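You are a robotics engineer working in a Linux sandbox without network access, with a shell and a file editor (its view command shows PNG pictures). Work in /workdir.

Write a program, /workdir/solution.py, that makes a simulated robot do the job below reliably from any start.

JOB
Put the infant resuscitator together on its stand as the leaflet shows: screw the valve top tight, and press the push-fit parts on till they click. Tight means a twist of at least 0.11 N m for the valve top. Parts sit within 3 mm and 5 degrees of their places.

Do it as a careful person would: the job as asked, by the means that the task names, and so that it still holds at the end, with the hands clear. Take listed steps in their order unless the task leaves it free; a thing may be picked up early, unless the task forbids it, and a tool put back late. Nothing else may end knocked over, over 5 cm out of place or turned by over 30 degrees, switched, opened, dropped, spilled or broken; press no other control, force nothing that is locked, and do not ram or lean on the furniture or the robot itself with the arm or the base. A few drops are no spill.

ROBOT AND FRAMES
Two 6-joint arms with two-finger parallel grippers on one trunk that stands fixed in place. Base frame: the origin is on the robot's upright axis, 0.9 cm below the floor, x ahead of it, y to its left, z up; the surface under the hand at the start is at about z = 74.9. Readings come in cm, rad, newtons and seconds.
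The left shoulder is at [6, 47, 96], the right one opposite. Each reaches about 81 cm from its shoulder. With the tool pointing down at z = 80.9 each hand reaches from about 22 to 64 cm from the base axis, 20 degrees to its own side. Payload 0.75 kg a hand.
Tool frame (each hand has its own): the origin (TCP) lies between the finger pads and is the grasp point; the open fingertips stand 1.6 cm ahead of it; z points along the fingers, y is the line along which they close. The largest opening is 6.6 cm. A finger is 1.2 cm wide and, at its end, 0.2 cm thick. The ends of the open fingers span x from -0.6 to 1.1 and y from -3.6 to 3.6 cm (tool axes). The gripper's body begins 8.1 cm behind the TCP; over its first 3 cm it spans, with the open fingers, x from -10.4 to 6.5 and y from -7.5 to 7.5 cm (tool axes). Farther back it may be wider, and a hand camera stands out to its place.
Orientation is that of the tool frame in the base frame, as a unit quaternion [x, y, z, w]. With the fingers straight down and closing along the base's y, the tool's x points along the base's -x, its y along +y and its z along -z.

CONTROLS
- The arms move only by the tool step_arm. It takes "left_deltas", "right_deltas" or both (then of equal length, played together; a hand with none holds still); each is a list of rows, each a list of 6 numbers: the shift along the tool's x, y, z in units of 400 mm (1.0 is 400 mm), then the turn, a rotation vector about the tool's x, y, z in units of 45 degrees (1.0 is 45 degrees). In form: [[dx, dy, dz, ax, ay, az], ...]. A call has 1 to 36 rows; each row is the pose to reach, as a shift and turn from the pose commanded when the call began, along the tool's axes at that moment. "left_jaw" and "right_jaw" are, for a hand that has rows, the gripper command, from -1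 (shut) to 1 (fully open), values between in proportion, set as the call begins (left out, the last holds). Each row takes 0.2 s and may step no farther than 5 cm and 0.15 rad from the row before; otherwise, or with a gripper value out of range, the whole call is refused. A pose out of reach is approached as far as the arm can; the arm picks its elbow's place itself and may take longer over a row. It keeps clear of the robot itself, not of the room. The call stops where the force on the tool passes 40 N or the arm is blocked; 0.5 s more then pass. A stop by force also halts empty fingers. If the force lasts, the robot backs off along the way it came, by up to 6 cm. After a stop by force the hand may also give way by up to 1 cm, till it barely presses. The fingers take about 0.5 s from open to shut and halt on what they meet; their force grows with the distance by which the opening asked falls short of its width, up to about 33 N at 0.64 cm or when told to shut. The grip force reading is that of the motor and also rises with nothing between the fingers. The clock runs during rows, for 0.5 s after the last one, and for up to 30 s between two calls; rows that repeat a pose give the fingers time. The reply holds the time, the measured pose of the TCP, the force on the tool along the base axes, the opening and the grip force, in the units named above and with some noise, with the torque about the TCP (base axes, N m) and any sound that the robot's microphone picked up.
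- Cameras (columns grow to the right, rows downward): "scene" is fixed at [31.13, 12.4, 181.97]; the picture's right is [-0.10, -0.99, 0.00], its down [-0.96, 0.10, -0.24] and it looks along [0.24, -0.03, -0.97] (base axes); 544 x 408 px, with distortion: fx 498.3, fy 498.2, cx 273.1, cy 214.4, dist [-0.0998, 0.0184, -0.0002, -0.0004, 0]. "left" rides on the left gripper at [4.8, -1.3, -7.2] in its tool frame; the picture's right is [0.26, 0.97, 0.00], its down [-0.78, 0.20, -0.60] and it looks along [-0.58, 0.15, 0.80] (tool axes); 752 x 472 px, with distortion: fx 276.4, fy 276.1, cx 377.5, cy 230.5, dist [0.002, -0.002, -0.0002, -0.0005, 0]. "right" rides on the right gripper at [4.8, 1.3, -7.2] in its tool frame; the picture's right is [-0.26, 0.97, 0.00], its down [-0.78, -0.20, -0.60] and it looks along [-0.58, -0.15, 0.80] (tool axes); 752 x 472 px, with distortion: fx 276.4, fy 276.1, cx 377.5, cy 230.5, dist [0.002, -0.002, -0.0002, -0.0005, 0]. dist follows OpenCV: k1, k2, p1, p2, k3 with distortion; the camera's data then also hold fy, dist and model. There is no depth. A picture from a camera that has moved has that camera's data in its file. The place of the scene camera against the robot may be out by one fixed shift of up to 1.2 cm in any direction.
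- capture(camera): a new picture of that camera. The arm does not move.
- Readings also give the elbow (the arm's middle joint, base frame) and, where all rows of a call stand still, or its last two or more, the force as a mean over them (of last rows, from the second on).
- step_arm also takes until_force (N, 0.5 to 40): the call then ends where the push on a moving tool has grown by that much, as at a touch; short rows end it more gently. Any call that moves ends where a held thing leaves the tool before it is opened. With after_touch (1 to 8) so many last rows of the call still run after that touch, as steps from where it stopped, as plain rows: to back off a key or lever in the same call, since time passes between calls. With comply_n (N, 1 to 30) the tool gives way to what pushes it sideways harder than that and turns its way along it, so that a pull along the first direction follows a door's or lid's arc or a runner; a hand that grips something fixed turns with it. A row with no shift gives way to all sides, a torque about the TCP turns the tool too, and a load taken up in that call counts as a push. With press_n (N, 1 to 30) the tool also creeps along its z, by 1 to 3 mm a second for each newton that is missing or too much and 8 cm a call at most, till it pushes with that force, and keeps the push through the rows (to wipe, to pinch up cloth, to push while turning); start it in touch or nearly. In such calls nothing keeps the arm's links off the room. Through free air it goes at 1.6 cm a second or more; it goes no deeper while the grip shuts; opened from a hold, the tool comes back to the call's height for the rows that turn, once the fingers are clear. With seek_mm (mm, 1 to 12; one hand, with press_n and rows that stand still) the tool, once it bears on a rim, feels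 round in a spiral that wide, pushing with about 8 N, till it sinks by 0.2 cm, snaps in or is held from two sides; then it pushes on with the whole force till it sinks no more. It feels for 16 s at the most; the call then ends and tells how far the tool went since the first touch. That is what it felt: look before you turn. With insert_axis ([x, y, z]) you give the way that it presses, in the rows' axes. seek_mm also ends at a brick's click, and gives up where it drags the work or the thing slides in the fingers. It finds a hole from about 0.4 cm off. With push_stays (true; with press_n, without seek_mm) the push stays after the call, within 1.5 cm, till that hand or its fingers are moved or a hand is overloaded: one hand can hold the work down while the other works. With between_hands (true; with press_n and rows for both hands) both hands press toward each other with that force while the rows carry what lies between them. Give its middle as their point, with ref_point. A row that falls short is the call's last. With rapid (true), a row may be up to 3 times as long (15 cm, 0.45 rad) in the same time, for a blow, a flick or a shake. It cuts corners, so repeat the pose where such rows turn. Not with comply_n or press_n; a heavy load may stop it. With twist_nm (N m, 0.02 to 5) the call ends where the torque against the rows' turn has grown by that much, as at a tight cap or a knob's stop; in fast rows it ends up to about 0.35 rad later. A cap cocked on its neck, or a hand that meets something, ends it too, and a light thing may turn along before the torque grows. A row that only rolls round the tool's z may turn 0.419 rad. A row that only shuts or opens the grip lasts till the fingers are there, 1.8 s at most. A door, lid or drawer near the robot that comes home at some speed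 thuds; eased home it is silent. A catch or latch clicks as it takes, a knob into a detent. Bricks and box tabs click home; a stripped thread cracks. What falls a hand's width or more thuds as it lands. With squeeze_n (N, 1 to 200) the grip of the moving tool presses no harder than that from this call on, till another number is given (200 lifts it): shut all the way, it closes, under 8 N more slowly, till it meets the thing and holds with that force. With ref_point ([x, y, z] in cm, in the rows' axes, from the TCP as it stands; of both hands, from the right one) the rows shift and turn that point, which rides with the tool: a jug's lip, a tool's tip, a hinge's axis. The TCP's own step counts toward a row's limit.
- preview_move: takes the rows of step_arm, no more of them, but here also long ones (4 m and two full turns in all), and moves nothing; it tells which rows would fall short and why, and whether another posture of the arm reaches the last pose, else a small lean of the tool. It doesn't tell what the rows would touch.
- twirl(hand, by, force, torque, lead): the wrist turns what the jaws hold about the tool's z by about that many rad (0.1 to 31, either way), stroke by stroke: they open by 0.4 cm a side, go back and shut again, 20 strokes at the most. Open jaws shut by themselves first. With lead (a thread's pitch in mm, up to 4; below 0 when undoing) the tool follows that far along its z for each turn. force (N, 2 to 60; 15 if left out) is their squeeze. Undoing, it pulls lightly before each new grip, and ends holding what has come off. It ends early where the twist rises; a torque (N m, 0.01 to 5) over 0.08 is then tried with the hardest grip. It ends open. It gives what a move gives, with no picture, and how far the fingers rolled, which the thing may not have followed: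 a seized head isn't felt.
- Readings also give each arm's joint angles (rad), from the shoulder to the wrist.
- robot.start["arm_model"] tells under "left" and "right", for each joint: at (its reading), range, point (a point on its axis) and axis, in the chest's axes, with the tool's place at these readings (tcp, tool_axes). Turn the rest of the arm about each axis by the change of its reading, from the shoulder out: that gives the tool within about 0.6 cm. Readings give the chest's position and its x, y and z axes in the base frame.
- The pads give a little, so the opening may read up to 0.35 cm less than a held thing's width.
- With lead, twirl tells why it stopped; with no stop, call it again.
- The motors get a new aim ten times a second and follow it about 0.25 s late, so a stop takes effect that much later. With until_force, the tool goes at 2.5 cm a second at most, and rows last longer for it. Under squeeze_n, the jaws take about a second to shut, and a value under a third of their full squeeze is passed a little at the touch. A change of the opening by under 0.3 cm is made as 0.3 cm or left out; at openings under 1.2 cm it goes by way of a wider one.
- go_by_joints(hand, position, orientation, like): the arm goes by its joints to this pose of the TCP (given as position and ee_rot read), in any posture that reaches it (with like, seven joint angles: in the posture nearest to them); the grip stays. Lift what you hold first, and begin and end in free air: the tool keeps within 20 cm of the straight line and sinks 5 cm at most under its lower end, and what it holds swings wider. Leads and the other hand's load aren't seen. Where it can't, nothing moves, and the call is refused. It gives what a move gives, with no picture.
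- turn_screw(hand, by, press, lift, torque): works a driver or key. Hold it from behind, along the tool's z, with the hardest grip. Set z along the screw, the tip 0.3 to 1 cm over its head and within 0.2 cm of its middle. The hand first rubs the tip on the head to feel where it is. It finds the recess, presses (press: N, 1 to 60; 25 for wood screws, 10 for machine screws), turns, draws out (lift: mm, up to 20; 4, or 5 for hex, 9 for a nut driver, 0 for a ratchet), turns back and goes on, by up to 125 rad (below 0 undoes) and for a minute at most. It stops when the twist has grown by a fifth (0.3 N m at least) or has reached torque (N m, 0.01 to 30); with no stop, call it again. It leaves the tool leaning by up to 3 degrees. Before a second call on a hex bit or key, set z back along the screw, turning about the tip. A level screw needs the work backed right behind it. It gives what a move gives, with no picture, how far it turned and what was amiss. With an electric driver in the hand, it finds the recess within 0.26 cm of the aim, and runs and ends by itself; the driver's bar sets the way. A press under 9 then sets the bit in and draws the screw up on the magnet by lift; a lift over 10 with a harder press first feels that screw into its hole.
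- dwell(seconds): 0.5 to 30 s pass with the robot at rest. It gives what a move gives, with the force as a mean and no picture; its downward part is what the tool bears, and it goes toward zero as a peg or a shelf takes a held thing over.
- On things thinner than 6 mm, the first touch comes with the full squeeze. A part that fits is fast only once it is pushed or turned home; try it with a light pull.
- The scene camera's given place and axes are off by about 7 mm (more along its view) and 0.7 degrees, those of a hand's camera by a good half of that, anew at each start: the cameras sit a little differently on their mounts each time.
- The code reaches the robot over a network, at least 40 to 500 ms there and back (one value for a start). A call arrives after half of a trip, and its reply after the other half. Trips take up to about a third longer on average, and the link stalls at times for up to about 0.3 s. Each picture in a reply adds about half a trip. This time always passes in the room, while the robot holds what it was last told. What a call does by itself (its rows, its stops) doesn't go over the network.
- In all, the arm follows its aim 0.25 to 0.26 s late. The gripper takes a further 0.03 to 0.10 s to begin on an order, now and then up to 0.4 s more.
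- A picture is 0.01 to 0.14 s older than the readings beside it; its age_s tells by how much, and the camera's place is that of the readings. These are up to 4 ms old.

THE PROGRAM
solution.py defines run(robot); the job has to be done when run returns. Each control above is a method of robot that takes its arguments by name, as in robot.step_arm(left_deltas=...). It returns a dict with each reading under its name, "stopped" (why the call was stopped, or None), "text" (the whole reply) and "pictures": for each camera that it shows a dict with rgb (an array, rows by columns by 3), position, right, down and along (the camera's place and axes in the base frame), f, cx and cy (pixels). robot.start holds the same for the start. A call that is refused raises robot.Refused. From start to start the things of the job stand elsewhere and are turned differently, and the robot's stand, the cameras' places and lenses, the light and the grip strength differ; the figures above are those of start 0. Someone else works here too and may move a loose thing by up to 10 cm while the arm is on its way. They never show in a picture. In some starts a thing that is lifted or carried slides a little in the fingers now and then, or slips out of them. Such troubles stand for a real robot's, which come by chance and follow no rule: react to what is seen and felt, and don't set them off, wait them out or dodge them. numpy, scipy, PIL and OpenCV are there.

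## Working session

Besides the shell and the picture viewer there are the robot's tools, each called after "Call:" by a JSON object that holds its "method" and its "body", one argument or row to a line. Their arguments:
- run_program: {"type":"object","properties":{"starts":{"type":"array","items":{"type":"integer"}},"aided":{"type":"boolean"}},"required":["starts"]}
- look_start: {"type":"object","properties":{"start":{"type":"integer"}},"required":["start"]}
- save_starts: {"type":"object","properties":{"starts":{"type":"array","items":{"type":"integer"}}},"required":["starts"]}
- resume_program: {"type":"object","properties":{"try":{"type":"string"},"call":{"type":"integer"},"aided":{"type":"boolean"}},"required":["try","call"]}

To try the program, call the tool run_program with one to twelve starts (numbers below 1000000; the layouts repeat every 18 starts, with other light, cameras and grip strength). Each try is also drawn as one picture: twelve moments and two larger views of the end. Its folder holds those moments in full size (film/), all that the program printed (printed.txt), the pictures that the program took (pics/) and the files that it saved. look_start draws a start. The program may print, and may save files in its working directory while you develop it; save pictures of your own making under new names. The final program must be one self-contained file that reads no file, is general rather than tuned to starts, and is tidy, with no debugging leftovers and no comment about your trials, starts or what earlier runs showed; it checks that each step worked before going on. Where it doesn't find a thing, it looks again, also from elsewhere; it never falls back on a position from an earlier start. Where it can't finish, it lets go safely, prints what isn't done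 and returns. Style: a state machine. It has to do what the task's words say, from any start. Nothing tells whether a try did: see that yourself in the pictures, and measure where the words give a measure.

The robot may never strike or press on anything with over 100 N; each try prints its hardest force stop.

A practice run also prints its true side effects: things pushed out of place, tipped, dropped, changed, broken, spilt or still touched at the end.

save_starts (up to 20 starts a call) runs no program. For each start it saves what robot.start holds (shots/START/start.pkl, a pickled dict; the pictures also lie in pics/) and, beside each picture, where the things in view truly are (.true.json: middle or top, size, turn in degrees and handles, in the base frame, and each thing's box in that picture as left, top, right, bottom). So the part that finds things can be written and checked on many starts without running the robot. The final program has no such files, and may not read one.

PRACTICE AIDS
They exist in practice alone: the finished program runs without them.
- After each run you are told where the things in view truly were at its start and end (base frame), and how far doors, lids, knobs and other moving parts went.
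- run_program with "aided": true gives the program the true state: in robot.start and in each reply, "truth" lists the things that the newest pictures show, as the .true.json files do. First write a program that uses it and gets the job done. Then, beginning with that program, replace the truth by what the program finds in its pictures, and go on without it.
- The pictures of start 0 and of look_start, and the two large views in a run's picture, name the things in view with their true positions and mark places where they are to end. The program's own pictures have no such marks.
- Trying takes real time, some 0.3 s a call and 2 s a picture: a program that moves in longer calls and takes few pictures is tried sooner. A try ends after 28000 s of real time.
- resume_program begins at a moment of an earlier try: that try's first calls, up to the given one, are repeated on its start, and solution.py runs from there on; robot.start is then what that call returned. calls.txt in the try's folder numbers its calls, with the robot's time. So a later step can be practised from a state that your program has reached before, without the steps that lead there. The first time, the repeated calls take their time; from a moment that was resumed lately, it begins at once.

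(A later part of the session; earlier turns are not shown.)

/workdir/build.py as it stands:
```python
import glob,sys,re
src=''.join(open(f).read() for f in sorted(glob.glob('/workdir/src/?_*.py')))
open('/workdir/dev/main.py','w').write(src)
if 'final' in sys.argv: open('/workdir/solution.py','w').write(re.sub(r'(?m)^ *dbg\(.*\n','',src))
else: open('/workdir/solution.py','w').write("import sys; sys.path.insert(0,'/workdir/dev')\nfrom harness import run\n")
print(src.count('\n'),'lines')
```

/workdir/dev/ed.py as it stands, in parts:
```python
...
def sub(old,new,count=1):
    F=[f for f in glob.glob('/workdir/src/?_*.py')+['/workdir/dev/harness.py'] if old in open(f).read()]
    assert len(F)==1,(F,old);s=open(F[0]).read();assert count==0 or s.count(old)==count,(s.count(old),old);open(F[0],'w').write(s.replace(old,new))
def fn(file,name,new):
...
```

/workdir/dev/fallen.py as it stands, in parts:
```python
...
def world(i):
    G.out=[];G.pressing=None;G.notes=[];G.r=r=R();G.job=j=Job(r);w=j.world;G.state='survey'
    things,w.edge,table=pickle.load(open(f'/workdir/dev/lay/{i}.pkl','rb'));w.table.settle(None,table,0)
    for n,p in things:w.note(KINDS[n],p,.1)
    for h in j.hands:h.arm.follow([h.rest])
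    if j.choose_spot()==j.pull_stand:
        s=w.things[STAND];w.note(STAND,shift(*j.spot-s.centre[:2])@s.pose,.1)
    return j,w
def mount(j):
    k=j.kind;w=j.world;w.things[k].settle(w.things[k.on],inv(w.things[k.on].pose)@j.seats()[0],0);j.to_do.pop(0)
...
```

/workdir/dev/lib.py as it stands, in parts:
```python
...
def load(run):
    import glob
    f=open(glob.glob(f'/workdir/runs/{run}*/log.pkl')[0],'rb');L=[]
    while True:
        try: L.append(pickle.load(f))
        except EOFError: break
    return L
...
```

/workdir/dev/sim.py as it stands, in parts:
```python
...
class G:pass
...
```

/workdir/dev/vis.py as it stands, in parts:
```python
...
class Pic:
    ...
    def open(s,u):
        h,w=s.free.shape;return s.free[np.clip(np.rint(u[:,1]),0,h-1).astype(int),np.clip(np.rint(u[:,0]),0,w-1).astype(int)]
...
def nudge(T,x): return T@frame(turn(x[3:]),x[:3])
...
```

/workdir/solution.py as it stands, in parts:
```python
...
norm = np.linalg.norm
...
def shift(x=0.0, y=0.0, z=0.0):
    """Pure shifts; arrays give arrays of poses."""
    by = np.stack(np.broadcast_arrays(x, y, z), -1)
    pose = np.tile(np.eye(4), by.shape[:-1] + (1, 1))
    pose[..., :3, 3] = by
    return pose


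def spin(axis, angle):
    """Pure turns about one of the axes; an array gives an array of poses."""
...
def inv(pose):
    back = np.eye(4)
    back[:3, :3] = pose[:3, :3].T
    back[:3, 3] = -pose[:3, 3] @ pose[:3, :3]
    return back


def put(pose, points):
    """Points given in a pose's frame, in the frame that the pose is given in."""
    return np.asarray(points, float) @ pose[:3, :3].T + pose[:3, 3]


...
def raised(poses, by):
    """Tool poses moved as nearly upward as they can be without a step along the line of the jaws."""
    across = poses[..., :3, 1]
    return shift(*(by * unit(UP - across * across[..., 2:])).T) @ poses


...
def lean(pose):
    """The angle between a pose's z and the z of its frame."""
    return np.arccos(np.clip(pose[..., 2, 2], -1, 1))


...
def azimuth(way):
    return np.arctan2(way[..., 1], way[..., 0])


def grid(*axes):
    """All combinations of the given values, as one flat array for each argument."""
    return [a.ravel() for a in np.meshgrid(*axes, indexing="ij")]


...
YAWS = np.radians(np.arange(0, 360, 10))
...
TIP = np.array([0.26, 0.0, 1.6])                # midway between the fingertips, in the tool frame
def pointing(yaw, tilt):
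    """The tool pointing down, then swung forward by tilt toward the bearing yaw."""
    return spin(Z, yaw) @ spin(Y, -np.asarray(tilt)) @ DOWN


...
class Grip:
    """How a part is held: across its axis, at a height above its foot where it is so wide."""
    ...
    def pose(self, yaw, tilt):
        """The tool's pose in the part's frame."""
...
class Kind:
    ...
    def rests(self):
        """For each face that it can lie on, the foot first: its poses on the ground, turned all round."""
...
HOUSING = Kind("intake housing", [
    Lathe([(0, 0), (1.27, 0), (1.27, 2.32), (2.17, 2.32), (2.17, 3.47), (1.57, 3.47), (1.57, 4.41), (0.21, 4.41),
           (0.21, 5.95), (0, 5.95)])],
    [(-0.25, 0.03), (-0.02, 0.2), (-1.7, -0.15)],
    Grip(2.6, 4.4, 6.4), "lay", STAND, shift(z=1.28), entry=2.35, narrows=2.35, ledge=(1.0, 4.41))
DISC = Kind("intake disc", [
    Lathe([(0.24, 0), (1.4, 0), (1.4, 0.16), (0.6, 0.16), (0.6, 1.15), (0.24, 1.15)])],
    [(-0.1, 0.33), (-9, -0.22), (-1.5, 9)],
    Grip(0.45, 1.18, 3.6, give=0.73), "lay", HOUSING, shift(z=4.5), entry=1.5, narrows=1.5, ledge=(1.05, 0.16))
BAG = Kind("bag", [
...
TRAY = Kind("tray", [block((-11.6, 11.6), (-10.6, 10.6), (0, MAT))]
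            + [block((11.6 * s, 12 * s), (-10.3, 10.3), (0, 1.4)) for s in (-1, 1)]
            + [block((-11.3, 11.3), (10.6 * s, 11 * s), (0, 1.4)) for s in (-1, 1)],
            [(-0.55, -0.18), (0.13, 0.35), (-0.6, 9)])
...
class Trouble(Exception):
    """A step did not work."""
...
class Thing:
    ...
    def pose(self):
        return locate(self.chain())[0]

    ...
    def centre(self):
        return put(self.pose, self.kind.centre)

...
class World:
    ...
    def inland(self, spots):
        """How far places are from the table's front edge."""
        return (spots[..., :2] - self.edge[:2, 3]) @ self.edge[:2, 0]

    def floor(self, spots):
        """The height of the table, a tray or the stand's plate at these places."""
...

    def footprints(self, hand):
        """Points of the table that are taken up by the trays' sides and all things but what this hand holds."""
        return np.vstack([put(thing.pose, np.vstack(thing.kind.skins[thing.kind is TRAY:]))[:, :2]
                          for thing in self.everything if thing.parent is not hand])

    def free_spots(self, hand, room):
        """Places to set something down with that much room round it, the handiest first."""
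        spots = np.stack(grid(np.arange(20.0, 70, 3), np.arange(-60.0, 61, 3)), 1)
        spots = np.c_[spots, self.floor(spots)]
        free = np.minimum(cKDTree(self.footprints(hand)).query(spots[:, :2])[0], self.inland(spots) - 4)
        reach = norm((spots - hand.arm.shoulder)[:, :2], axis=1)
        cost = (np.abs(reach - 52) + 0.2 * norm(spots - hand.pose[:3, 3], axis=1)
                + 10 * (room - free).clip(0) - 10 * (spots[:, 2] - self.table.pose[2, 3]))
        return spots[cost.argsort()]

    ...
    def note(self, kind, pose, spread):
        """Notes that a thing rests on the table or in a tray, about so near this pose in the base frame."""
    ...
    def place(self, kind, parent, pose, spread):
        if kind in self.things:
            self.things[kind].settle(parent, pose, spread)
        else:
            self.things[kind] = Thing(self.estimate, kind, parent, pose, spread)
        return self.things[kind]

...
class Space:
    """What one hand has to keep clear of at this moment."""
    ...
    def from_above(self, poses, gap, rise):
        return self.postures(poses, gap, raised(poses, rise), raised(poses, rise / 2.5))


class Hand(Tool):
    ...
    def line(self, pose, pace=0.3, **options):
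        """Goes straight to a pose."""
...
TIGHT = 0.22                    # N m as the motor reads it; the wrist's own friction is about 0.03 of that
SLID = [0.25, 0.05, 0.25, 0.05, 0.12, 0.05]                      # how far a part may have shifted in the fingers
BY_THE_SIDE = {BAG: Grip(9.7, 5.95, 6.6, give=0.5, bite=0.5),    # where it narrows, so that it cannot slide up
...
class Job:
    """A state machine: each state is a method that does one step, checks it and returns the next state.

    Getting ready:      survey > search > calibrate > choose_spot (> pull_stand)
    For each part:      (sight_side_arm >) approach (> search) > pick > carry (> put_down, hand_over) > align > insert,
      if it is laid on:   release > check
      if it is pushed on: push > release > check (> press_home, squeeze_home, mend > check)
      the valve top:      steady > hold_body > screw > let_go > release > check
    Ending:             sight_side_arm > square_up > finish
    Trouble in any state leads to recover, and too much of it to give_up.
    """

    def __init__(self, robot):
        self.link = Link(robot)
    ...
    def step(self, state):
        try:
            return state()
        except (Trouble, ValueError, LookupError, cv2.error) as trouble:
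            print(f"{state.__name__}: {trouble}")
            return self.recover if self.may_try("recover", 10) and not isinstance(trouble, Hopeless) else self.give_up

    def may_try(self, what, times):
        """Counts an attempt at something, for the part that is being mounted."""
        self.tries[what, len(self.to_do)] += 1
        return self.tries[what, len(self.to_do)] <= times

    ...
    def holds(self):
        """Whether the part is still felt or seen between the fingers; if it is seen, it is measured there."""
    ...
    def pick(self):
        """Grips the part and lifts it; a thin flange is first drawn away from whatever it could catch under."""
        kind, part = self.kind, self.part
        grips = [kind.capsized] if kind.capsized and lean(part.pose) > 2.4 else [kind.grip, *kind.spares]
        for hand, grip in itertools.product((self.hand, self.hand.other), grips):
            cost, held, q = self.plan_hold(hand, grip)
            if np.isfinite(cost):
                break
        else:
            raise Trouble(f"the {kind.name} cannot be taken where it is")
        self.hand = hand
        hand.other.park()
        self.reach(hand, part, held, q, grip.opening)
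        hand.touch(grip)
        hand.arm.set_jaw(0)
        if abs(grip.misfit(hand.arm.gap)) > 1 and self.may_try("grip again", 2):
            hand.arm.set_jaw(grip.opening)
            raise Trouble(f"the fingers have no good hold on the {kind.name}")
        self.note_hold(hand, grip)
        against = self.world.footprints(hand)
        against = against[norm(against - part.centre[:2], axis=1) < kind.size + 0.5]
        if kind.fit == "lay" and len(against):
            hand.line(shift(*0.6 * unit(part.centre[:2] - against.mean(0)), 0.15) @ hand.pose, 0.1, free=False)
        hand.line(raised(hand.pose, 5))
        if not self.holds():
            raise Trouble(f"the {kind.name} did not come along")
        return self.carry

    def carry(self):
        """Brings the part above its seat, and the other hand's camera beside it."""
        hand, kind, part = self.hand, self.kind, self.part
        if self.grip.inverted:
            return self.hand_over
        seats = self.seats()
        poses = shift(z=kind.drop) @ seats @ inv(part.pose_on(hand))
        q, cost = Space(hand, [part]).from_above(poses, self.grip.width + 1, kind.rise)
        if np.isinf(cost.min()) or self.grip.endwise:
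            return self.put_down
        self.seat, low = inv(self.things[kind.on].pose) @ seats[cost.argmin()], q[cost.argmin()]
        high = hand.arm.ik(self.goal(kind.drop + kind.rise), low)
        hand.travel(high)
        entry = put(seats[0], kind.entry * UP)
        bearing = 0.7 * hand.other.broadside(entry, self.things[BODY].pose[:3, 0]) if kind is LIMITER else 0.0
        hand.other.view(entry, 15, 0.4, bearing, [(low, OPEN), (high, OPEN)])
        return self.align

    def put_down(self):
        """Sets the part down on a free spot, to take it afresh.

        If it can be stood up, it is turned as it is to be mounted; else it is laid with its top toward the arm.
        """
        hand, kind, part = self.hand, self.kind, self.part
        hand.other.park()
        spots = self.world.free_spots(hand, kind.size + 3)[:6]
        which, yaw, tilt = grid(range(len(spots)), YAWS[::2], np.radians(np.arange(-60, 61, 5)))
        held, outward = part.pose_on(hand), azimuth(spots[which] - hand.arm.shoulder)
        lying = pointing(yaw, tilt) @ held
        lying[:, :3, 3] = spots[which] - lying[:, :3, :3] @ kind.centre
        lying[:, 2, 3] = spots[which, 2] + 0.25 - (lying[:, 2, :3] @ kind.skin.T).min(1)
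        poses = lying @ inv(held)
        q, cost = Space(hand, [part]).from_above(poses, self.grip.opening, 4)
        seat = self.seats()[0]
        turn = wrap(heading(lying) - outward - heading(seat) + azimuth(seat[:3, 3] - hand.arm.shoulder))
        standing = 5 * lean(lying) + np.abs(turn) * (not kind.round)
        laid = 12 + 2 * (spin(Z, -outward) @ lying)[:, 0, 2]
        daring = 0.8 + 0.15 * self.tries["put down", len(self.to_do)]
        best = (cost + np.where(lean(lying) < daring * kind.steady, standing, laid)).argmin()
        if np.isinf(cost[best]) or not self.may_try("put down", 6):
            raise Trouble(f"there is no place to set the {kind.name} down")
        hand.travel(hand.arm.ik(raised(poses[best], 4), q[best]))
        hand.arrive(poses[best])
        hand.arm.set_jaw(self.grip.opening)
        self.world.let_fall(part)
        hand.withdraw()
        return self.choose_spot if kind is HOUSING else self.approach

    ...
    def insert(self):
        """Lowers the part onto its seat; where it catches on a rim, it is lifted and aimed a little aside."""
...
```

View /workdir/view/b.png

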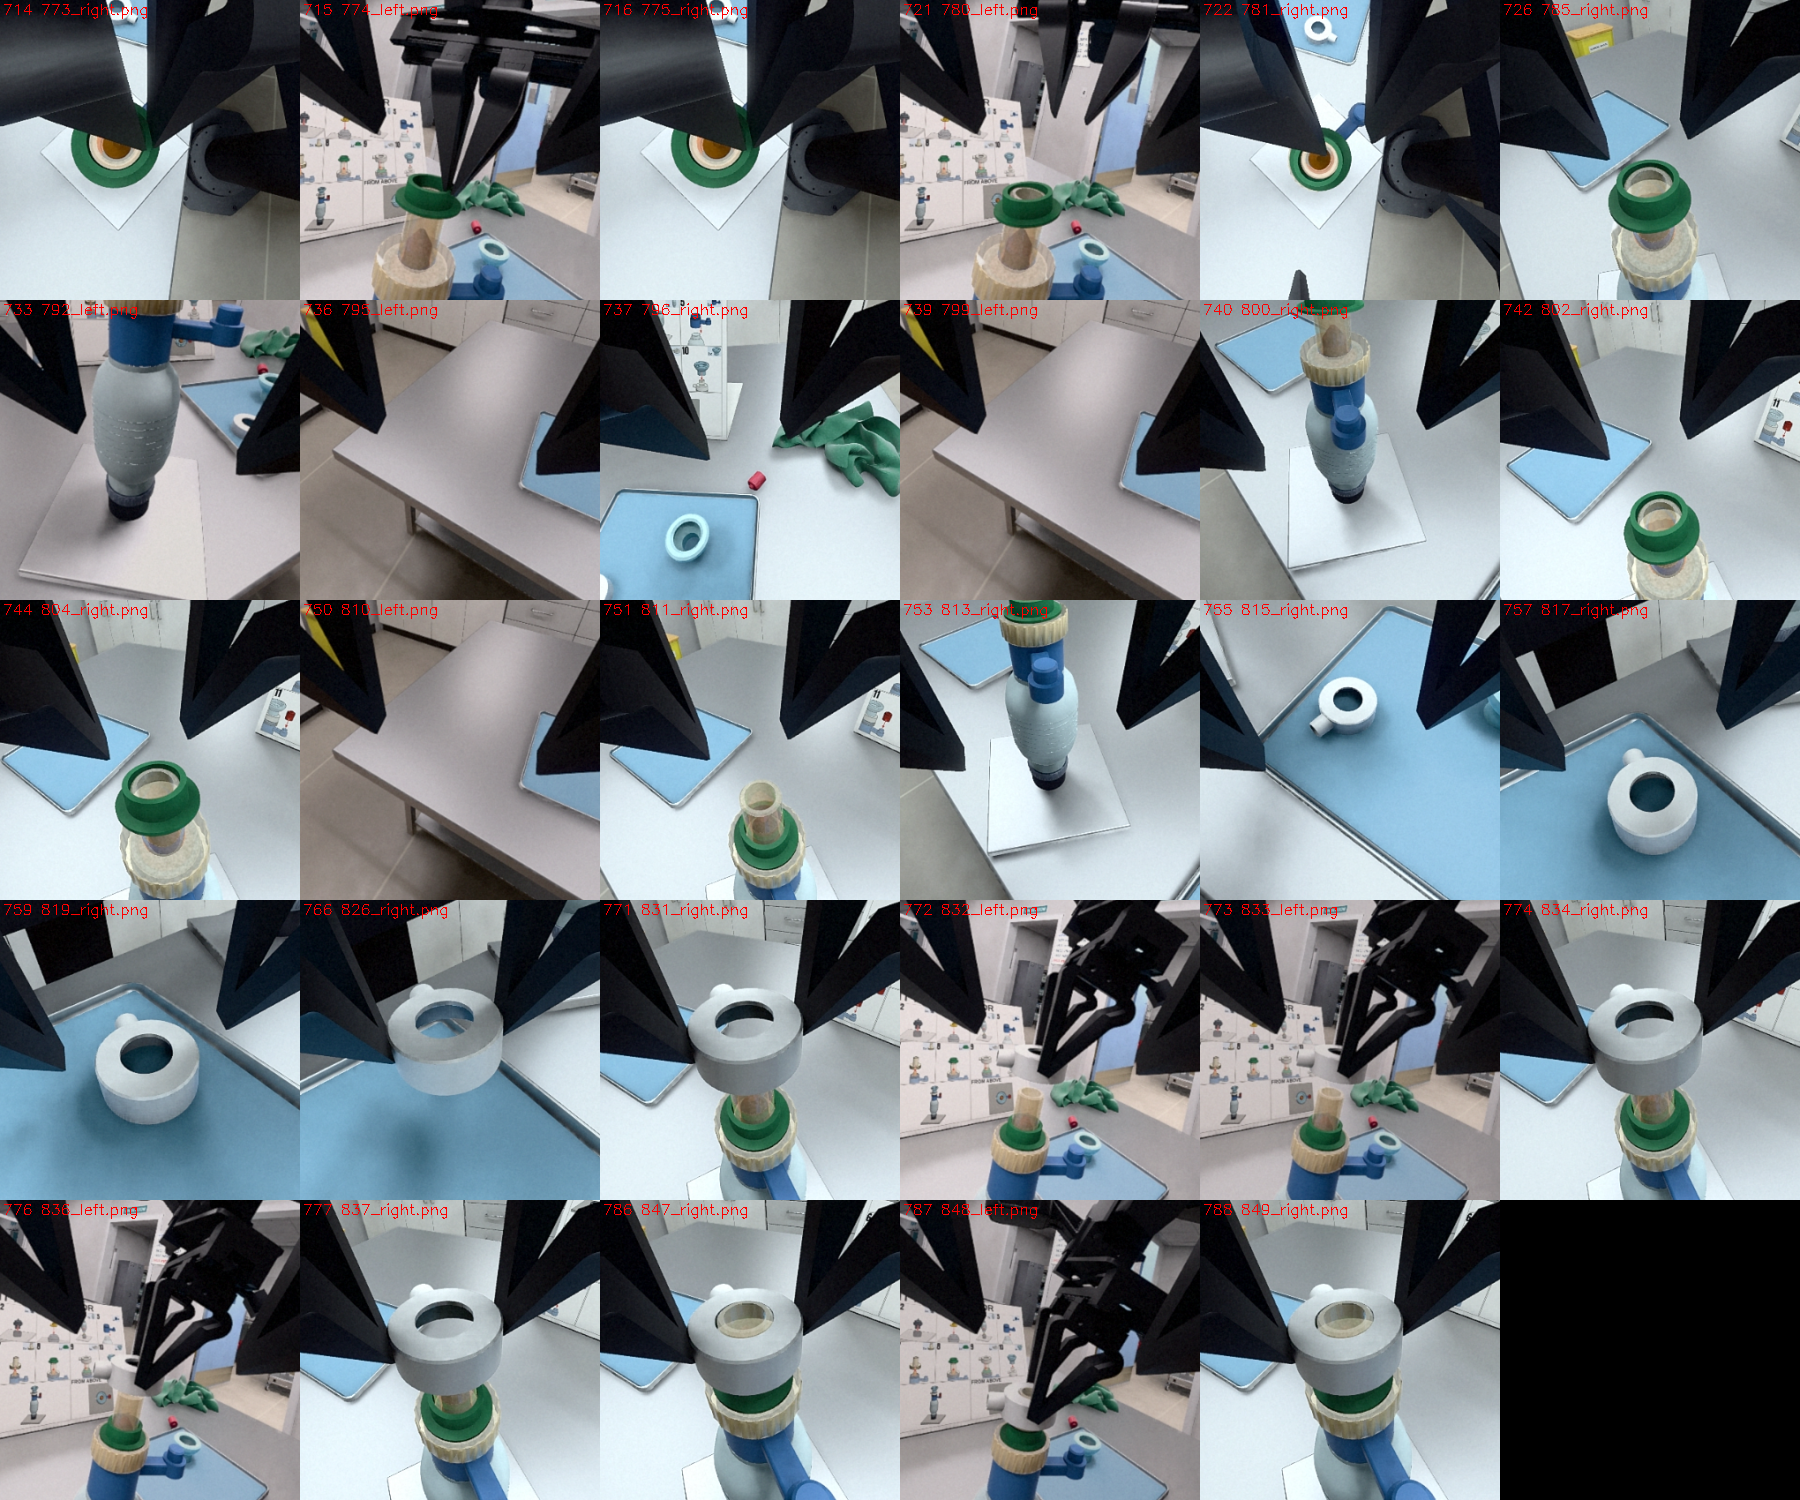

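View /workdir/view/a.png

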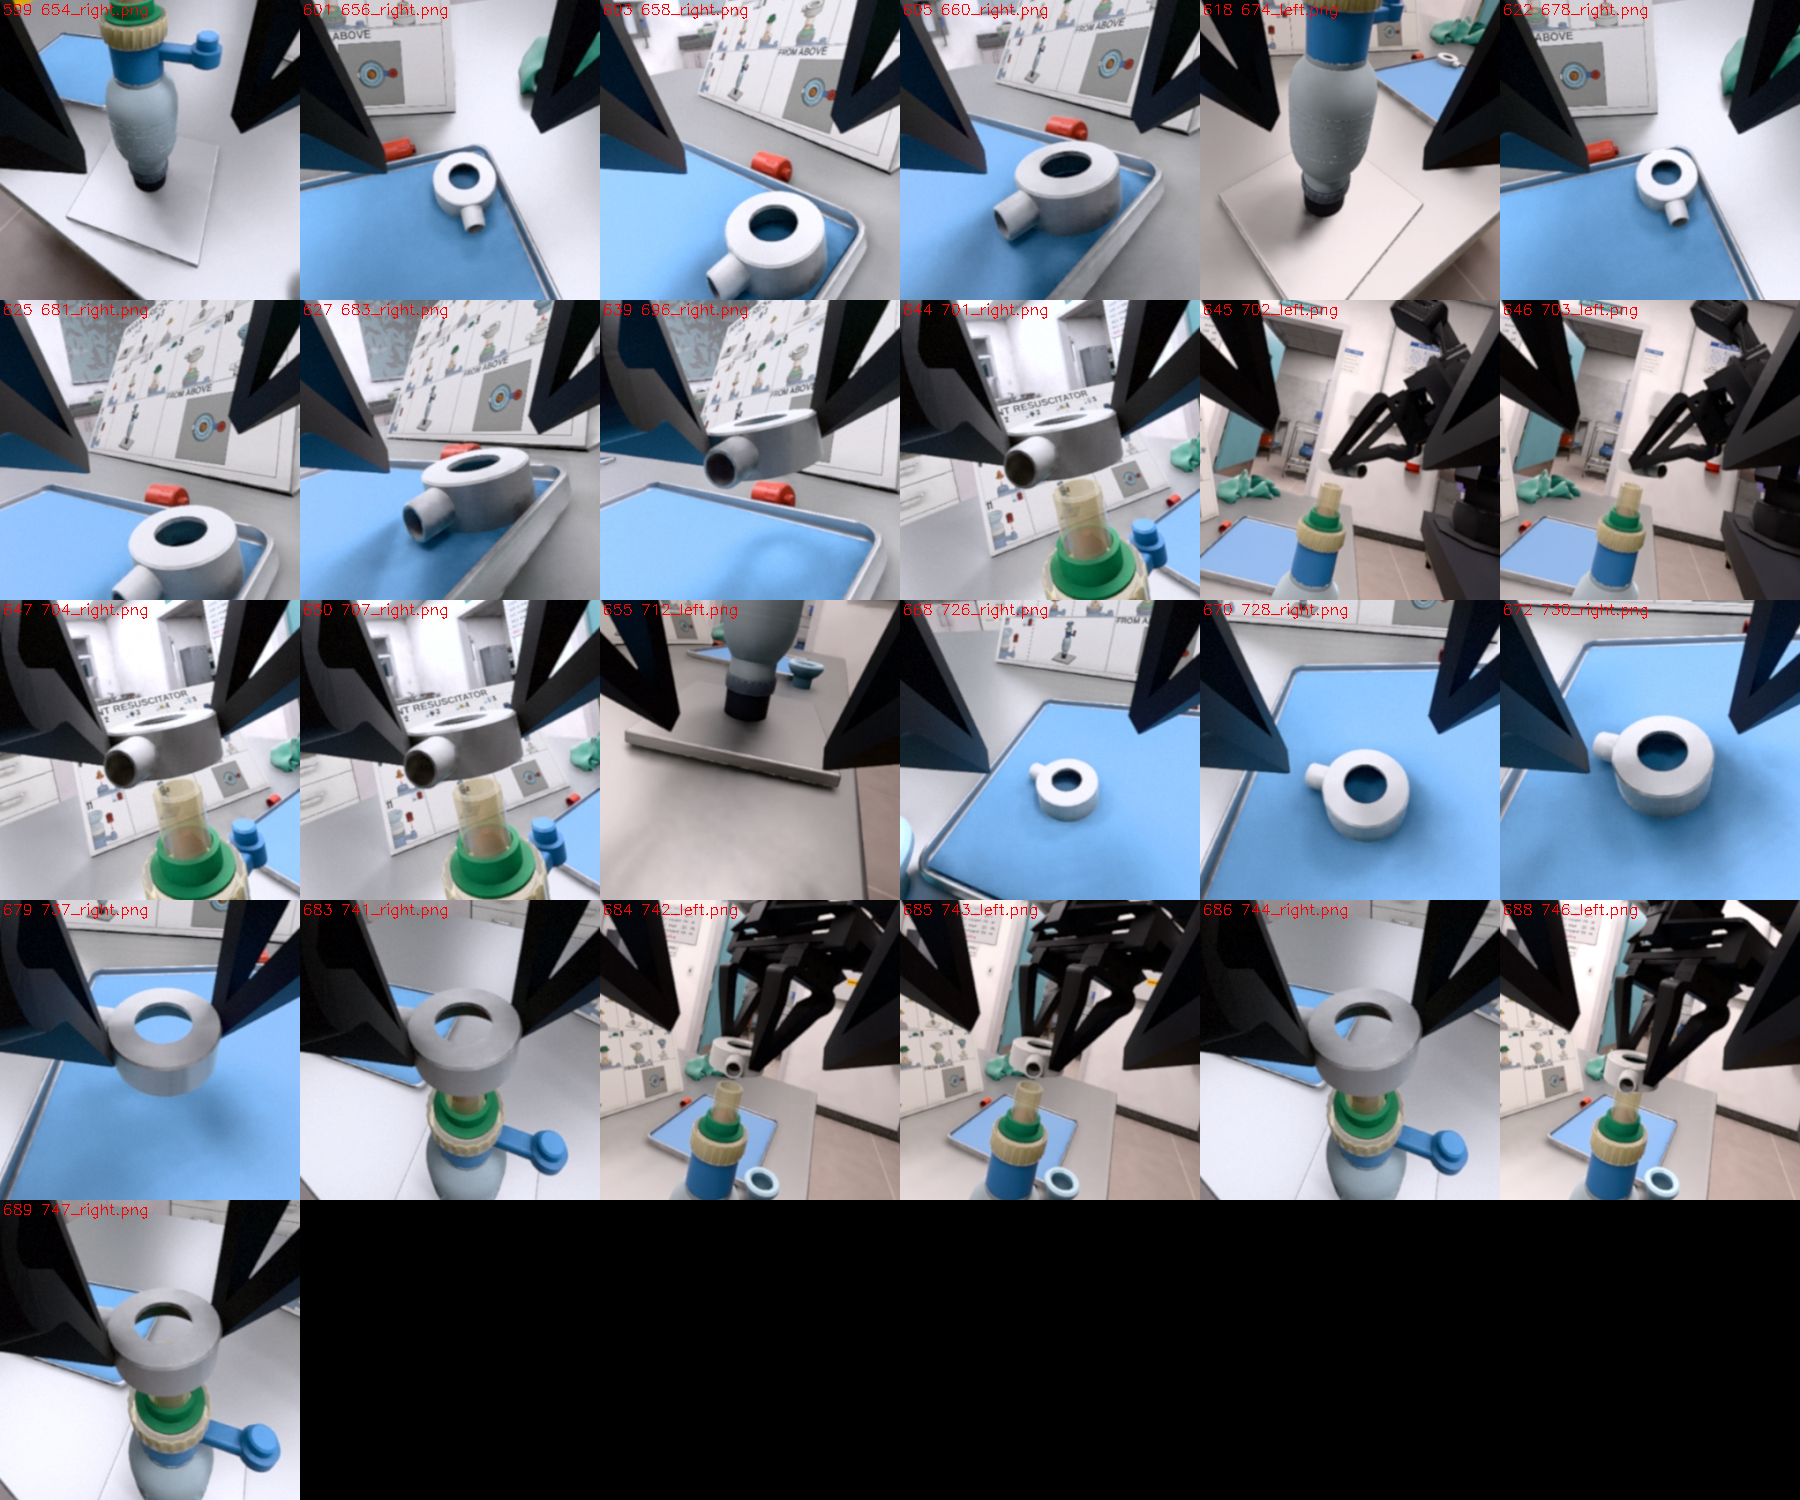

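```bash
cd /workdir; cat dev/ed.py; python - <<'E'
import sys; sys.path.insert(0,'dev')
from ed import sub
sub('''    def footprints(self, hand):
        """Points of the table that are taken up by the trays' sides and all things but what this hand holds."""
        return np.vstack([put(thing.pose, np.vstack(thing.kind.skins[thing.kind is TRAY:]))[:, :2]
                          for thing in self.everything if thing.parent is not hand])

    def free_spots(self, hand, room):
        """Places to set something down with that much room round it, the handiest first."""
        spots = np.stack(grid(np.arange(20.0, 70, 3), np.arange(-60.0, 61, 3)), 1)
        spots = np.c_[spots, self.floor(spots)]
        free = np.minimum(cKDTree(self.footprints(hand)).query(spots[:, :2])[0], self.inland(spots) - 4)
        reach = norm((spots - hand.arm.shoulder)[:, :2], axis=1)
        cost = (np.abs(reach - 52) + 0.2 * norm(spots - hand.pose[:3, 3], axis=1)
                + 10 * (room - free).clip(0) - 10 * (spots[:, 2] - self.table.pose[2, 3]))
''','''    def footprints(self, part):
        """Points of the table that are taken up by the trays' sides and all things but this part."""
        return np.vstack([put(thing.pose, np.vstack(thing.kind.skins[thing.kind is TRAY:]))[:, :2]
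                          for thing in self.everything if thing is not part])

    def elbow_room(self, part, spots):
        """How much room there would be round a part's middle at these places."""
        return np.minimum(cKDTree(self.footprints(part)).query(spots[..., :2])[0], self.inland(spots) - 4)

    def free_spots(self, hand, part):
        """Places to set a part down, the handiest first."""
        spots = np.stack(grid(np.arange(20.0, 70, 3), np.arange(-60.0, 61, 3)), 1)
        spots = np.c_[spots, self.floor(spots)]
        cramped = (part.kind.size + 3 - self.elbow_room(part, spots)).clip(0)
        reach = norm((spots - hand.arm.shoulder)[:, :2], axis=1)
        cost = (np.abs(reach - 52) + 0.2 * norm(spots - hand.pose[:3, 3], axis=1)
                + 10 * cramped - 10 * (spots[:, 2] - self.table.pose[2, 3]))
''')
sub("against = self.world.footprints(hand)","against = self.world.footprints(part)")
sub("self.world.free_spots(hand, kind.size + 3)[:6]","self.world.free_spots(hand, part)[:6]")
sub('''        else:
            raise Trouble(f"the {kind.name} cannot be taken where it is")
''','''        else:
            if part.parent is self.world.table and not self.may_try("make sure", 3):
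                return self.nudge
            raise Trouble(f"the {kind.name} cannot be taken where it is")
''')
sub('''    def carry(self):
''','''    def nudge(self):
        """Slides a part that the fingers cannot get round a little way toward a freer and nearer place."""
        hand, kind, part = self.hand, self.kind, self.part
        spot, opening = np.r_[part.centre[:2], self.world.floor(part.centre) + 0.7], kind.size / 2
        bearing, run_up, yaw, tilt = grid(YAWS[::2], (1.2, 2.5), np.arange(-0.9, 1, 0.3), np.arange(0, 1.1, 0.1))
        ways = spin(Z, bearing)[:, :3, 0]
        behind = (ways @ (put(part.pose, kind.skin) - spot).T).min(1)
        tools = pointing(azimuth(spot - hand.arm.shoulder) + yaw, tilt) @ shift(*-TIP)
        starts, ends = (shift(*(spot + ways * far[:, None]).T) @ tools for far in (behind - run_up, behind + NUDGE))
        q, cost = Space(hand).from_above(starts, opening, 5)
        cost += Space(hand, [part]).from_above(ends, opening, 5)[1]
        room = self.world.elbow_room(part, np.linspace(spot + 0 * ways, spot + NUDGE * ways, 5))
        cost += (kind.size + 4 - room[-1]).clip(0) + 0.3 * norm(spot + NUDGE * ways - hand.arm.shoulder, axis=1)
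        cost[room.min(0) < np.minimum(room[0], kind.size) - 0.2] = np.inf
        best = cost.argmin()
        dbg('nudge', hand.side, cost[best], np.degrees([bearing[best], yaw[best], tilt[best]]), room[:, best])
        if np.isinf(cost[best]) or not self.may_try("nudge", 5):
            raise Trouble(f"the {kind.name} can be neither taken nor slid where it is")
        self.reach(hand, part, inv(part.pose) @ starts[best], q[best], opening)
        hand.line(ends[best], 0.1)
        hand.line(raised(hand.pose, 5))
        self.world.note(kind, shift(*NUDGE * ways[best]) @ part.pose, 1.0)
        return self.approach

    def carry(self):
''')
sub('''SLID = [0.25''','''NUDGE = 3.0                     # how far a part is slid at a time
SLID = [0.25''')
sub('''    For each part:      (sight_side_arm >) approach (> search) > pick > carry (> put_down, hand_over) > align > insert,
''','''    For each part:      (sight_side_arm >) approach (> search) > pick (> nudge) > carry (> put_down, hand_over)
                        > align > insert,
''')
sub('''"lay", HOUSING, shift(z=4.5), entry=1.5, narrows=1.5, ledge=(1.05, 0.16))''','''"lay", HOUSING, shift(z=4.5), entry=1.5, narrows=1.5, ledge=(1.05, 0.16),
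    spares=(Grip(0.3, 1.18, 2.3, give=0.73),))''')
E
python build.py; cp dev/final_v4.py solution.py; grep -n "def raised" -A6 src/*.py; grep -n "def find_again" -A32 src/g_search.py
cd dev; cat > fnudge.py <<'E'
from fallen import *
C=[(r[0],r[1],r[3]) for r in pickle.load(open('/tmp/fallen.pkl','rb')) if not r[4]]
j,w=world(13);d=w.things[DISC].centre-[66.4,23.6,0];c=np.array([66.2+d[0],14.2+d[1],0])
C+=[(13,DISC.name,shift(*c[:2],w.floor(c))@DISC.rests[2][i]) for i in (12,13,15,17)]
main.dbg=lambda *a:isinstance(a[0],str) and a[0]=='nudge' and print('    ',*a)
for i,n,P in C:
    j,w=world(i)
    while j.kind.name!=n:mount(j)
    w.note(j.kind,P,.1);G.poses={j.kind:P};print(i,n,j.part.centre,round(np.degrees(lean(P))));j.tries['make sure',len(j.to_do)]=3
    s=j.approach;L=[]
    while s and s.__name__ not in('carry','recover'):G.state=s.__name__;L.append(G.state);s=j.step(s)
    print('  ',*L,s.__name__,G.out,flush=True)
E
OMP_NUM_THREADS=1 timeout 500 python fnudge.py
```

```text
import re,glob
def sub(old,new,count=1):
    F=[f for f in glob.glob('/workdir/src/?_*.py')+['/workdir/dev/harness.py'] if old in open(f).read()]
    assert len(F)==1,(F,old);s=open(F[0]).read();assert count==0 or s.count(old)==count,(s.count(old),old);open(F[0],'w').write(s.replace(old,new))
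def fn(file,name,new):
    "replace a def (with its decorators) in src/<file>_*.py"
    f=glob.glob(f'/workdir/src/{file}_*.py')[0];L=open(f).read().split('\n')
    I=[i for i,l in enumerate(L) if re.match(rf'\s*(def|class) {name}\b',l)];assert len(I)==1,(name,I)
    i=I[0];ind=len(L[i])-len(L[i].lstrip());j=i+1
    while j<len(L) and (not L[j].strip() or len(L[j])-len(L[j].lstrip())>ind):j+=1
    if new.strip():
        while not L[j-1].strip():j-=1
    while L[i-1].strip().startswith('@'):i-=1
    open(f,'w').write('\n'.join(L[:i]+(new.strip('\n').split('\n') if new.strip() else [])+L[j:]))
2577 lines
src/a_geometry.py:86:def raised(poses, by):
src/a_geometry.py-87-    """Tool poses moved as nearly upward as they can be without a step along the line of the jaws."""
src/a_geometry.py-88-    across = poses[..., :3, 1]
src/a_geometry.py-89-    return shift(*(by * unit(UP - across * across[..., 2:])).T) @ poses
src/a_geometry.py-90-
src/a_geometry.py-91-
src/a_geometry.py-92-def wrap(angle):
230:    def find_again(self, parts):
231-        """Measures parts in a single close picture; those that are not plainly where they were are sought in it."""
232-        fits = [self.world.measure(self.pictures[0], self.world.note(part.kind, part.pose, 0.4), strict=True)
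233-                for part in parts]
234-        doubtful = [Guess(fit.quality + 0.03, part.kind, part.pose, part.centre) for part, fit in zip(parts, fits)
235-                    if fit.quality < 0.62 and fit.share > (0.8 if fit.seen else 0.45)]
236-        kinds = [guess.kind for guess in doubtful]
237-        self.world.forget(*kinds)
238-        self.find(kinds, 0.45, thorough=True, hints=doubtful)
4 pressure limiter [ 66.71 -28.26  74.96] 146
     nudge right 26.481113986890836 [280.    -0.    22.92] [1.7  1.69 1.69 1.68 1.68]
     nudge right 26.340835986713095 [280.    -0.    22.92] [1.68 1.68 1.68 1.68 1.68]
     nudge right 25.771542054398918 [ 80.   -17.19  22.92] [1.68 1.93 2.19 2.45 2.71]
   approach pick nudge approach pick nudge approach pick nudge approach pick carry []
6 valve body [59.73  5.77 76.92] 90
     nudge left 25.883275690569494 [320.    -0.    28.65] [6.63 6.99 7.35 7.71 8.07]
     nudge left 25.582218062066314 [300.    -0.    34.38] [ 8.07  8.64  9.2   9.76 10.33]
     nudge left 26.51143800970543 [300.    -0.    40.11] [10.33 10.89 11.46 12.02 12.58]
     nudge right inf [  0.   -51.57   0.  ] [12.58 12.44 12.29 12.15 12.  ]
   approach pick nudge approach pick nudge approach pick nudge approach pick nudge recover ['nudge: the valve body can be neither taken nor slid where it is']
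9 valve body [40.87  5.25 75.33] 90
     nudge left 27.15839593854172 [ 0.   -0.   22.92] [2.48 2.54 2.6  2.65 2.71]
   approach pick nudge approach pick carry []
11 valve body [47.8   3.26 76.03] 90
     nudge left 25.813673920954596 [  0.   -51.57  22.92] [3.15 3.82 4.49 5.16 5.83]
   approach pick nudge approach pick carry []
11 valve body [56.9   9.01 76.03] 90
     nudge left 22.55641726944239 [240.   -34.38  34.38] [ 7.85  8.51  9.17  9.82 10.48]
     nudge left 22.489723468666032 [ 0.   -0.   22.92] [10.48 10.47 10.45 10.44 10.42]
     nudge left 23.42075054734124 [320.    -0.    22.92] [10.42 10.89 11.36 11.83 12.3 ]
     nudge left 24.63304702932186 [320.    -0.    28.65] [12.3  12.77 13.24 13.71 14.18]
     nudge left 26.02204227585831 [320.    -0.    34.38] [14.18 14.32 13.68 13.04 12.42]
     nudge left 28.32372978685461 [320.    -0.    51.57] [12.42 11.81 11.15 10.5   9.87]
   approach pick nudge approach pick nudge approach pick nudge approach pick nudge approach pick nudge approach pick nudge recover ['nudge: the valve body can be neither taken nor slid where it is']
13 intake disc [63.77  4.06 74.28] 180
   approach pick carry []
13 pressure limiter [49.47 -5.87 75.89] 90
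     nudge right inf [  0.   -51.57   0.  ] [0.23 0.17 0.18 0.05 0.19]
   approach pick nudge recover ['nudge: the pressure limiter can be neither taken nor slid where it is']
13 intake disc [66.06 13.88 74.54] 129
     nudge left 25.98589225374534 [240.    -0.    34.38] [2.16 2.71 3.26 3.8  4.35]
   approach pick nudge approach pick carry []
13 intake disc [66.06 13.88 74.54] 129
     nudge left 25.99883889158238 [240.    -0.    34.38] [2.16 2.71 3.26 3.8  4.35]
   approach pick nudge approach pick carry []
13 intake disc [66.06 13.88 74.54] 129
     nudge left 26.042339807745726 [240.    -0.    34.38] [2.16 2.71 3.26 3.8  4.35]
   approach pick nudge approach pick carry []
13 intake disc [66.06 13.88 74.54] 129
     nudge left 26.042339807745737 [240.    -0.    34.38] [2.16 2.71 3.26 3.8  4.35]
   approach pick nudge approach pick carry []
```

```bash
cd /workdir; python - <<'E'
import sys; sys.path.insert(0,'dev')
from ed import sub, fn
fn('h','nudge','''
    def nudge(self):
        """Slides a part that the fingers cannot get round a little way, to a freer or nearer place."""
        hand, kind, part = self.hand, self.kind, self.part
        spot, opening = np.r_[part.centre[:2], self.world.floor(part.centre) + 0.7], kind.size / 2
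        bearing, run_up, yaw, tilt = grid(YAWS[::2], (1.2, 2.5), np.arange(-0.9, 1, 0.3), np.arange(0, 1.1, 0.1))
        ways = spin(Z, bearing)[:, :3, 0]
        rear = (ways @ (put(part.pose, kind.skin) - spot).T).min(1)
        tools = pointing(azimuth(spot - hand.arm.shoulder) + yaw, tilt) @ shift(*-TIP)
        starts, ends = (shift(*(spot + ways * far[:, None]).T) @ tools for far in (rear - run_up, rear + NUDGE))
        q, cost = Space(hand).from_above(starts, opening, 5)
        cost += Space(hand, [part]).from_above(ends, opening, 5)[1]
        places = spot + np.multiply.outer(np.linspace(0, NUDGE, 5), ways)
        room = self.world.elbow_room(part, places)
        awkward = (kind.size + 4 - room).clip(0) + 0.3 * norm(places - hand.arm.shoulder, axis=-1)
        better = (awkward[-1] < awkward[0]) & (room.min(0) > np.minimum(room[0], kind.size) - 0.2)
        cost += np.where(better, awkward[-1], np.inf)
        best = cost.argmin()
        dbg('nudge', hand.side, cost[best], np.degrees([bearing[best], yaw[best], tilt[best]]), room[:, best])
        if np.isinf(cost[best]) or not self.may_try("nudge", 5):
            raise Trouble(f"the {kind.name} can be neither taken nor slid where it is")
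        self.reach(hand, part, inv(part.pose) @ starts[best], q[best], opening)
        hand.line(ends[best], 0.1)
        hand.line(raised(hand.pose, 5))
        self.world.note(kind, shift(*NUDGE * ways[best]) @ part.pose, 1.0)
        return self.approach
''')
E
python build.py; cp dev/final_v4.py solution.py; cd dev;OMP_NUM_THREADS=1 timeout 500 python fnudge.py; cat lib.py | head -60; ls ../shots | head -30
```

```text
2579 lines
4 pressure limiter [ 66.71 -28.26  74.96] 146
     nudge right 26.481113986890836 [280.    -0.    22.92] [1.7  1.69 1.69 1.68 1.68]
     nudge right 26.340835986713095 [280.    -0.    22.92] [1.68 1.68 1.68 1.68 1.68]
     nudge right 25.771542054398918 [ 80.   -17.19  22.92] [1.68 1.93 2.19 2.45 2.71]
   approach pick nudge approach pick nudge approach pick nudge approach pick carry []
6 valve body [59.73  5.77 76.92] 90
     nudge left 25.883275690569494 [320.    -0.    28.65] [6.63 6.99 7.35 7.71 8.07]
     nudge left 25.582218062066314 [300.    -0.    34.38] [ 8.07  8.64  9.2   9.76 10.33]
     nudge left inf [  0.   -51.57   0.  ] [10.33 10.18 10.04  9.89  9.74]
   approach pick nudge approach pick nudge approach pick nudge recover ['nudge: the valve body can be neither taken nor slid where it is']
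9 valve body [40.87  5.25 75.33] 90
     nudge left inf [  0.   -51.57   0.  ] [2.48 2.54 2.6  2.65 2.71]
   approach pick nudge recover ['nudge: the valve body can be neither taken nor slid where it is']
11 valve body [47.8   3.26 76.03] 90
     nudge left 25.813673920954596 [  0.   -51.57  22.92] [3.15 3.82 4.49 5.16 5.83]
   approach pick nudge approach pick carry []
11 valve body [56.9   9.01 76.03] 90
     nudge left 22.55641726944239 [240.   -34.38  34.38] [ 7.85  8.51  9.17  9.82 10.48]
     nudge left 22.891321076315478 [160.    17.19  34.38] [10.48 10.24 10.    9.76  9.34]
   approach pick nudge approach pick nudge recover ['nudge: the valve body is no longer where it was']
13 intake disc [63.77  4.06 74.28] 180
   approach pick carry []
13 pressure limiter [49.47 -5.87 75.89] 90
     nudge right inf [  0.   -51.57   0.  ] [0.23 0.17 0.18 0.05 0.19]
   approach pick nudge recover ['nudge: the pressure limiter can be neither taken nor slid where it is']
13 intake disc [66.06 13.88 74.54] 129
     nudge left 25.98589225374534 [240.    -0.    34.38] [2.16 2.71 3.26 3.8  4.35]
   approach pick nudge approach pick carry []
13 intake disc [66.06 13.88 74.54] 129
     nudge left 25.99883889158238 [240.    -0.    34.38] [2.16 2.71 3.26 3.8  4.35]
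   approach pick nudge approach pick carry []
13 intake disc [66.06 13.88 74.54] 129
     nudge left 26.042339807745726 [240.    -0.    34.38] [2.16 2.71 3.26 3.8  4.35]
   approach pick nudge approach pick carry []
13 intake disc [66.06 13.88 74.54] 129
     nudge left 26.042339807745737 [240.    -0.    34.38] [2.16 2.71 3.26 3.8  4.35]
   approach pick nudge approach pick carry []
import numpy as np, pickle, cv2, os, time
from scipy.spatial.transform import Rotation as Rot
np.set_printoptions(precision=2,suppress=True,linewidth=200)
DOWN=np.diag([-1.,1.,-1.])
def Rx(a): return Rot.from_euler('x',a,degrees=True).as_matrix()
def Ry(a): return Rot.from_euler('y',a,degrees=True).as_matrix()
def Rz(a): return Rot.from_euler('z',a,degrees=True).as_matrix()
def rexp(w): return cv2.Rodrigues(np.asarray(w,float))[0]
def rlog(R): return Rot.from_matrix(R).as_rotvec()
def tool(yaw,tilt=0): return Rz(yaw)@Ry(-tilt)@DOWN
class Rec:
    "records all calls"
    def __init__(s,robot):
        s._r=robot;s.start=robot.start;s.Refused=robot.Refused;s.n=0
        s.f=open('log.pkl','wb');s._log('start',{},robot.start)
    def _log(s,name,kw,o):
        o=dict(o);P={}
        for c,p in o.get('pictures',{}).items():
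            p=dict(p);p['png']=cv2.imencode('.png',p.pop('rgb'))[1];P[c]=p
        o['pictures']=P
        pickle.dump((s.n,name,kw,o),s.f);s.f.flush();s.n+=1
    def __getattr__(s,name):
        fn=getattr(s._r,name)
        def call(**kw):
            o=fn(**kw);s._log(name,kw,o);return o
        return call
    def note(s,**kw):
        pickle.dump((s.n,'note',kw,{}),s.f);s.f.flush()
def load(run):
    import glob
    f=open(glob.glob(f'/workdir/runs/{run}*/log.pkl')[0],'rb');L=[]
    while True:
        try: L.append(pickle.load(f))
        except EOFError: break
    return L
def rgb(p): return p['rgb'] if 'rgb' in p else cv2.imdecode(p['png'],1)
class Kin:
    def __init__(s,m,chest):
        k=[0,1,3,4,5,6]
        s.at=np.array(m['at'])[k];s.rng=np.array(m['range'])[k];s.pt=np.array(m['point'])[k]+chest
        s.ax=np.array(m['axis'])[k];s.ax/=np.linalg.norm(s.ax,axis=1)[:,None]
        s.tcp=np.array(m['tcp'])+chest;s.R0=Rot.from_matrix(np.array(m['tool_axes']).T).as_matrix()
    def fk(s,q,jac=False):
        R=np.eye(3);t=np.zeros(3);A=[];P=[]
        for i in range(6):
            A.append(R@s.ax[i]);P.append(R@s.pt[i]+t)
            Ri=rexp(s.ax[i]*(q[i]-s.at[i]));t=t+R@(s.pt[i]-Ri@s.pt[i]);R=R@Ri
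        p=R@s.tcp+t
        if jac:
            A=np.array(A);return p,R@s.R0,np.vstack([np.cross(A,p-np.array(P)).T,A.T])
        return p,R@s.R0
    def ik(s,p,R,q):
        q=np.array(q,float)
        for i in range(60):
            p0,R0,J=s.fk(q,True);e=np.r_[p-p0,20*rlog(R@R0.T)];J[3:]*=20
            if np.abs(e).max()<1e-4:break
            d=np.linalg.solve(J.T@J+1e-2*np.eye(6),J.T@e);q+=d*min(1,0.3/np.abs(d).max())
        return q,np.abs(e).max()
def joints(o,h): return np.array(o[h+'_joint angles'])[[0,1,3,4,5,6]]
def pose(o,h): return np.array(o[h+'_position']),Rot.from_quat(o[h+'_ee_rot']).as_matrix()
0
1
10
11
12
13
14
15
16
17
2
3
4
5
6
7
8
9
```

Call:
{"method": "save_starts", "body": {
  "starts": [247]
}}

```text
shots/247: start.pkl, pics/000_scene.true.json, pics/000_right.true.json, pics/000_left.true.json
```

```bash
cd /workdir; grep -n "def find_all" -B32 -A22 src/g_search.py
```

```text
186-
187-    def find(self, kinds, needed, thorough=False, hints=()):
188-        """Notes those of the kinds that are found, each at a place of its own; thorough means on any face."""
189-        kinds = [kind for kind in kinds if kind not in self.world.things]
190-        guesses = []
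191-        for kind, spots in zip(kinds, self.spots(kinds)):
192-            guesses += self.guesses(kind, spots, thorough, [hint for hint in hints if hint.kind is kind])
193-        guesses.sort(key=lambda guess: -guess.quality)
194-        best, gain = {}, np.zeros((len(kinds), len(guesses)))
195-        for guess in guesses[::-1]:
196-            place = next(i for i, other in enumerate(guesses) if norm((other.centre - guess.centre)[:2]) < 2.5)
197-            cell = kinds.index(guess.kind), place
198-            best[cell], gain[cell] = guess, max(guess.quality - 0.35, 0)
199-        found = []
200-        for guess in filter(None, map(best.get, zip(*linear_sum_assignment(gain, maximize=True)))):
201-            dbg('guess', guess.kind.name, guess.quality, guess.centre, np.degrees(lean(guess.pose)))
202-            if guess.quality > needed:
203-                found.append(self.world.note(guess.kind, guess.pose, 3.0 if guess.kind is SOCKET else 0.4))
204-        for thing in found:
205-            self.confirm(thing)
206-
207-    def find_stand(self):
208-        """The pale plate hardly shows, so the black socket is looked for first."""
209-        things = self.world.things
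210-        self.find([SOCKET], 0.65)
211-        if SOCKET not in things:
212-            raise Trouble("the stand is not to be found")
213-        spot = things[SOCKET].pose[:3, 3]
214-        self.world.forget(SOCKET)
215-        turns = (heading(things[STAND].pose) if STAND in things else 0) + np.linspace(-np.pi / 4, np.pi / 4, 40)
216-        self.confirm(self.world.note(STAND, self.scan(STAND, spin(Z, turns), spot, self.views(spot), 0.5)[0], 0.3))
217-
218:    def find_all(self, parts):
219-        """Finds these parts afresh, and whatever else stands on the table."""
220-        self.world.forget(TRAY, LEAFLET, *parts)
221-        self.find_trays()
222-        self.find_edge()
223-        if STAND not in self.world.things:
224-            self.find_stand()
225-        self.find_leaflet()
226-        self.find(parts, 0.6)
227-        self.find(parts, 0.42, thorough=True)
228-        self.find_leaflet()
229-
230-    def find_again(self, parts):
231-        """Measures parts in a single close picture; those that are not plainly where they were are sought in it."""
232-        fits = [self.world.measure(self.pictures[0], self.world.note(part.kind, part.pose, 0.4), strict=True)
233-                for part in parts]
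234-        doubtful = [Guess(fit.quality + 0.03, part.kind, part.pose, part.centre) for part, fit in zip(parts, fits)
235-                    if fit.quality < 0.62 and fit.share > (0.8 if fit.seen else 0.45)]
236-        kinds = [guess.kind for guess in doubtful]
237-        self.world.forget(*kinds)
238-        self.find(kinds, 0.45, thorough=True, hints=doubtful)
```

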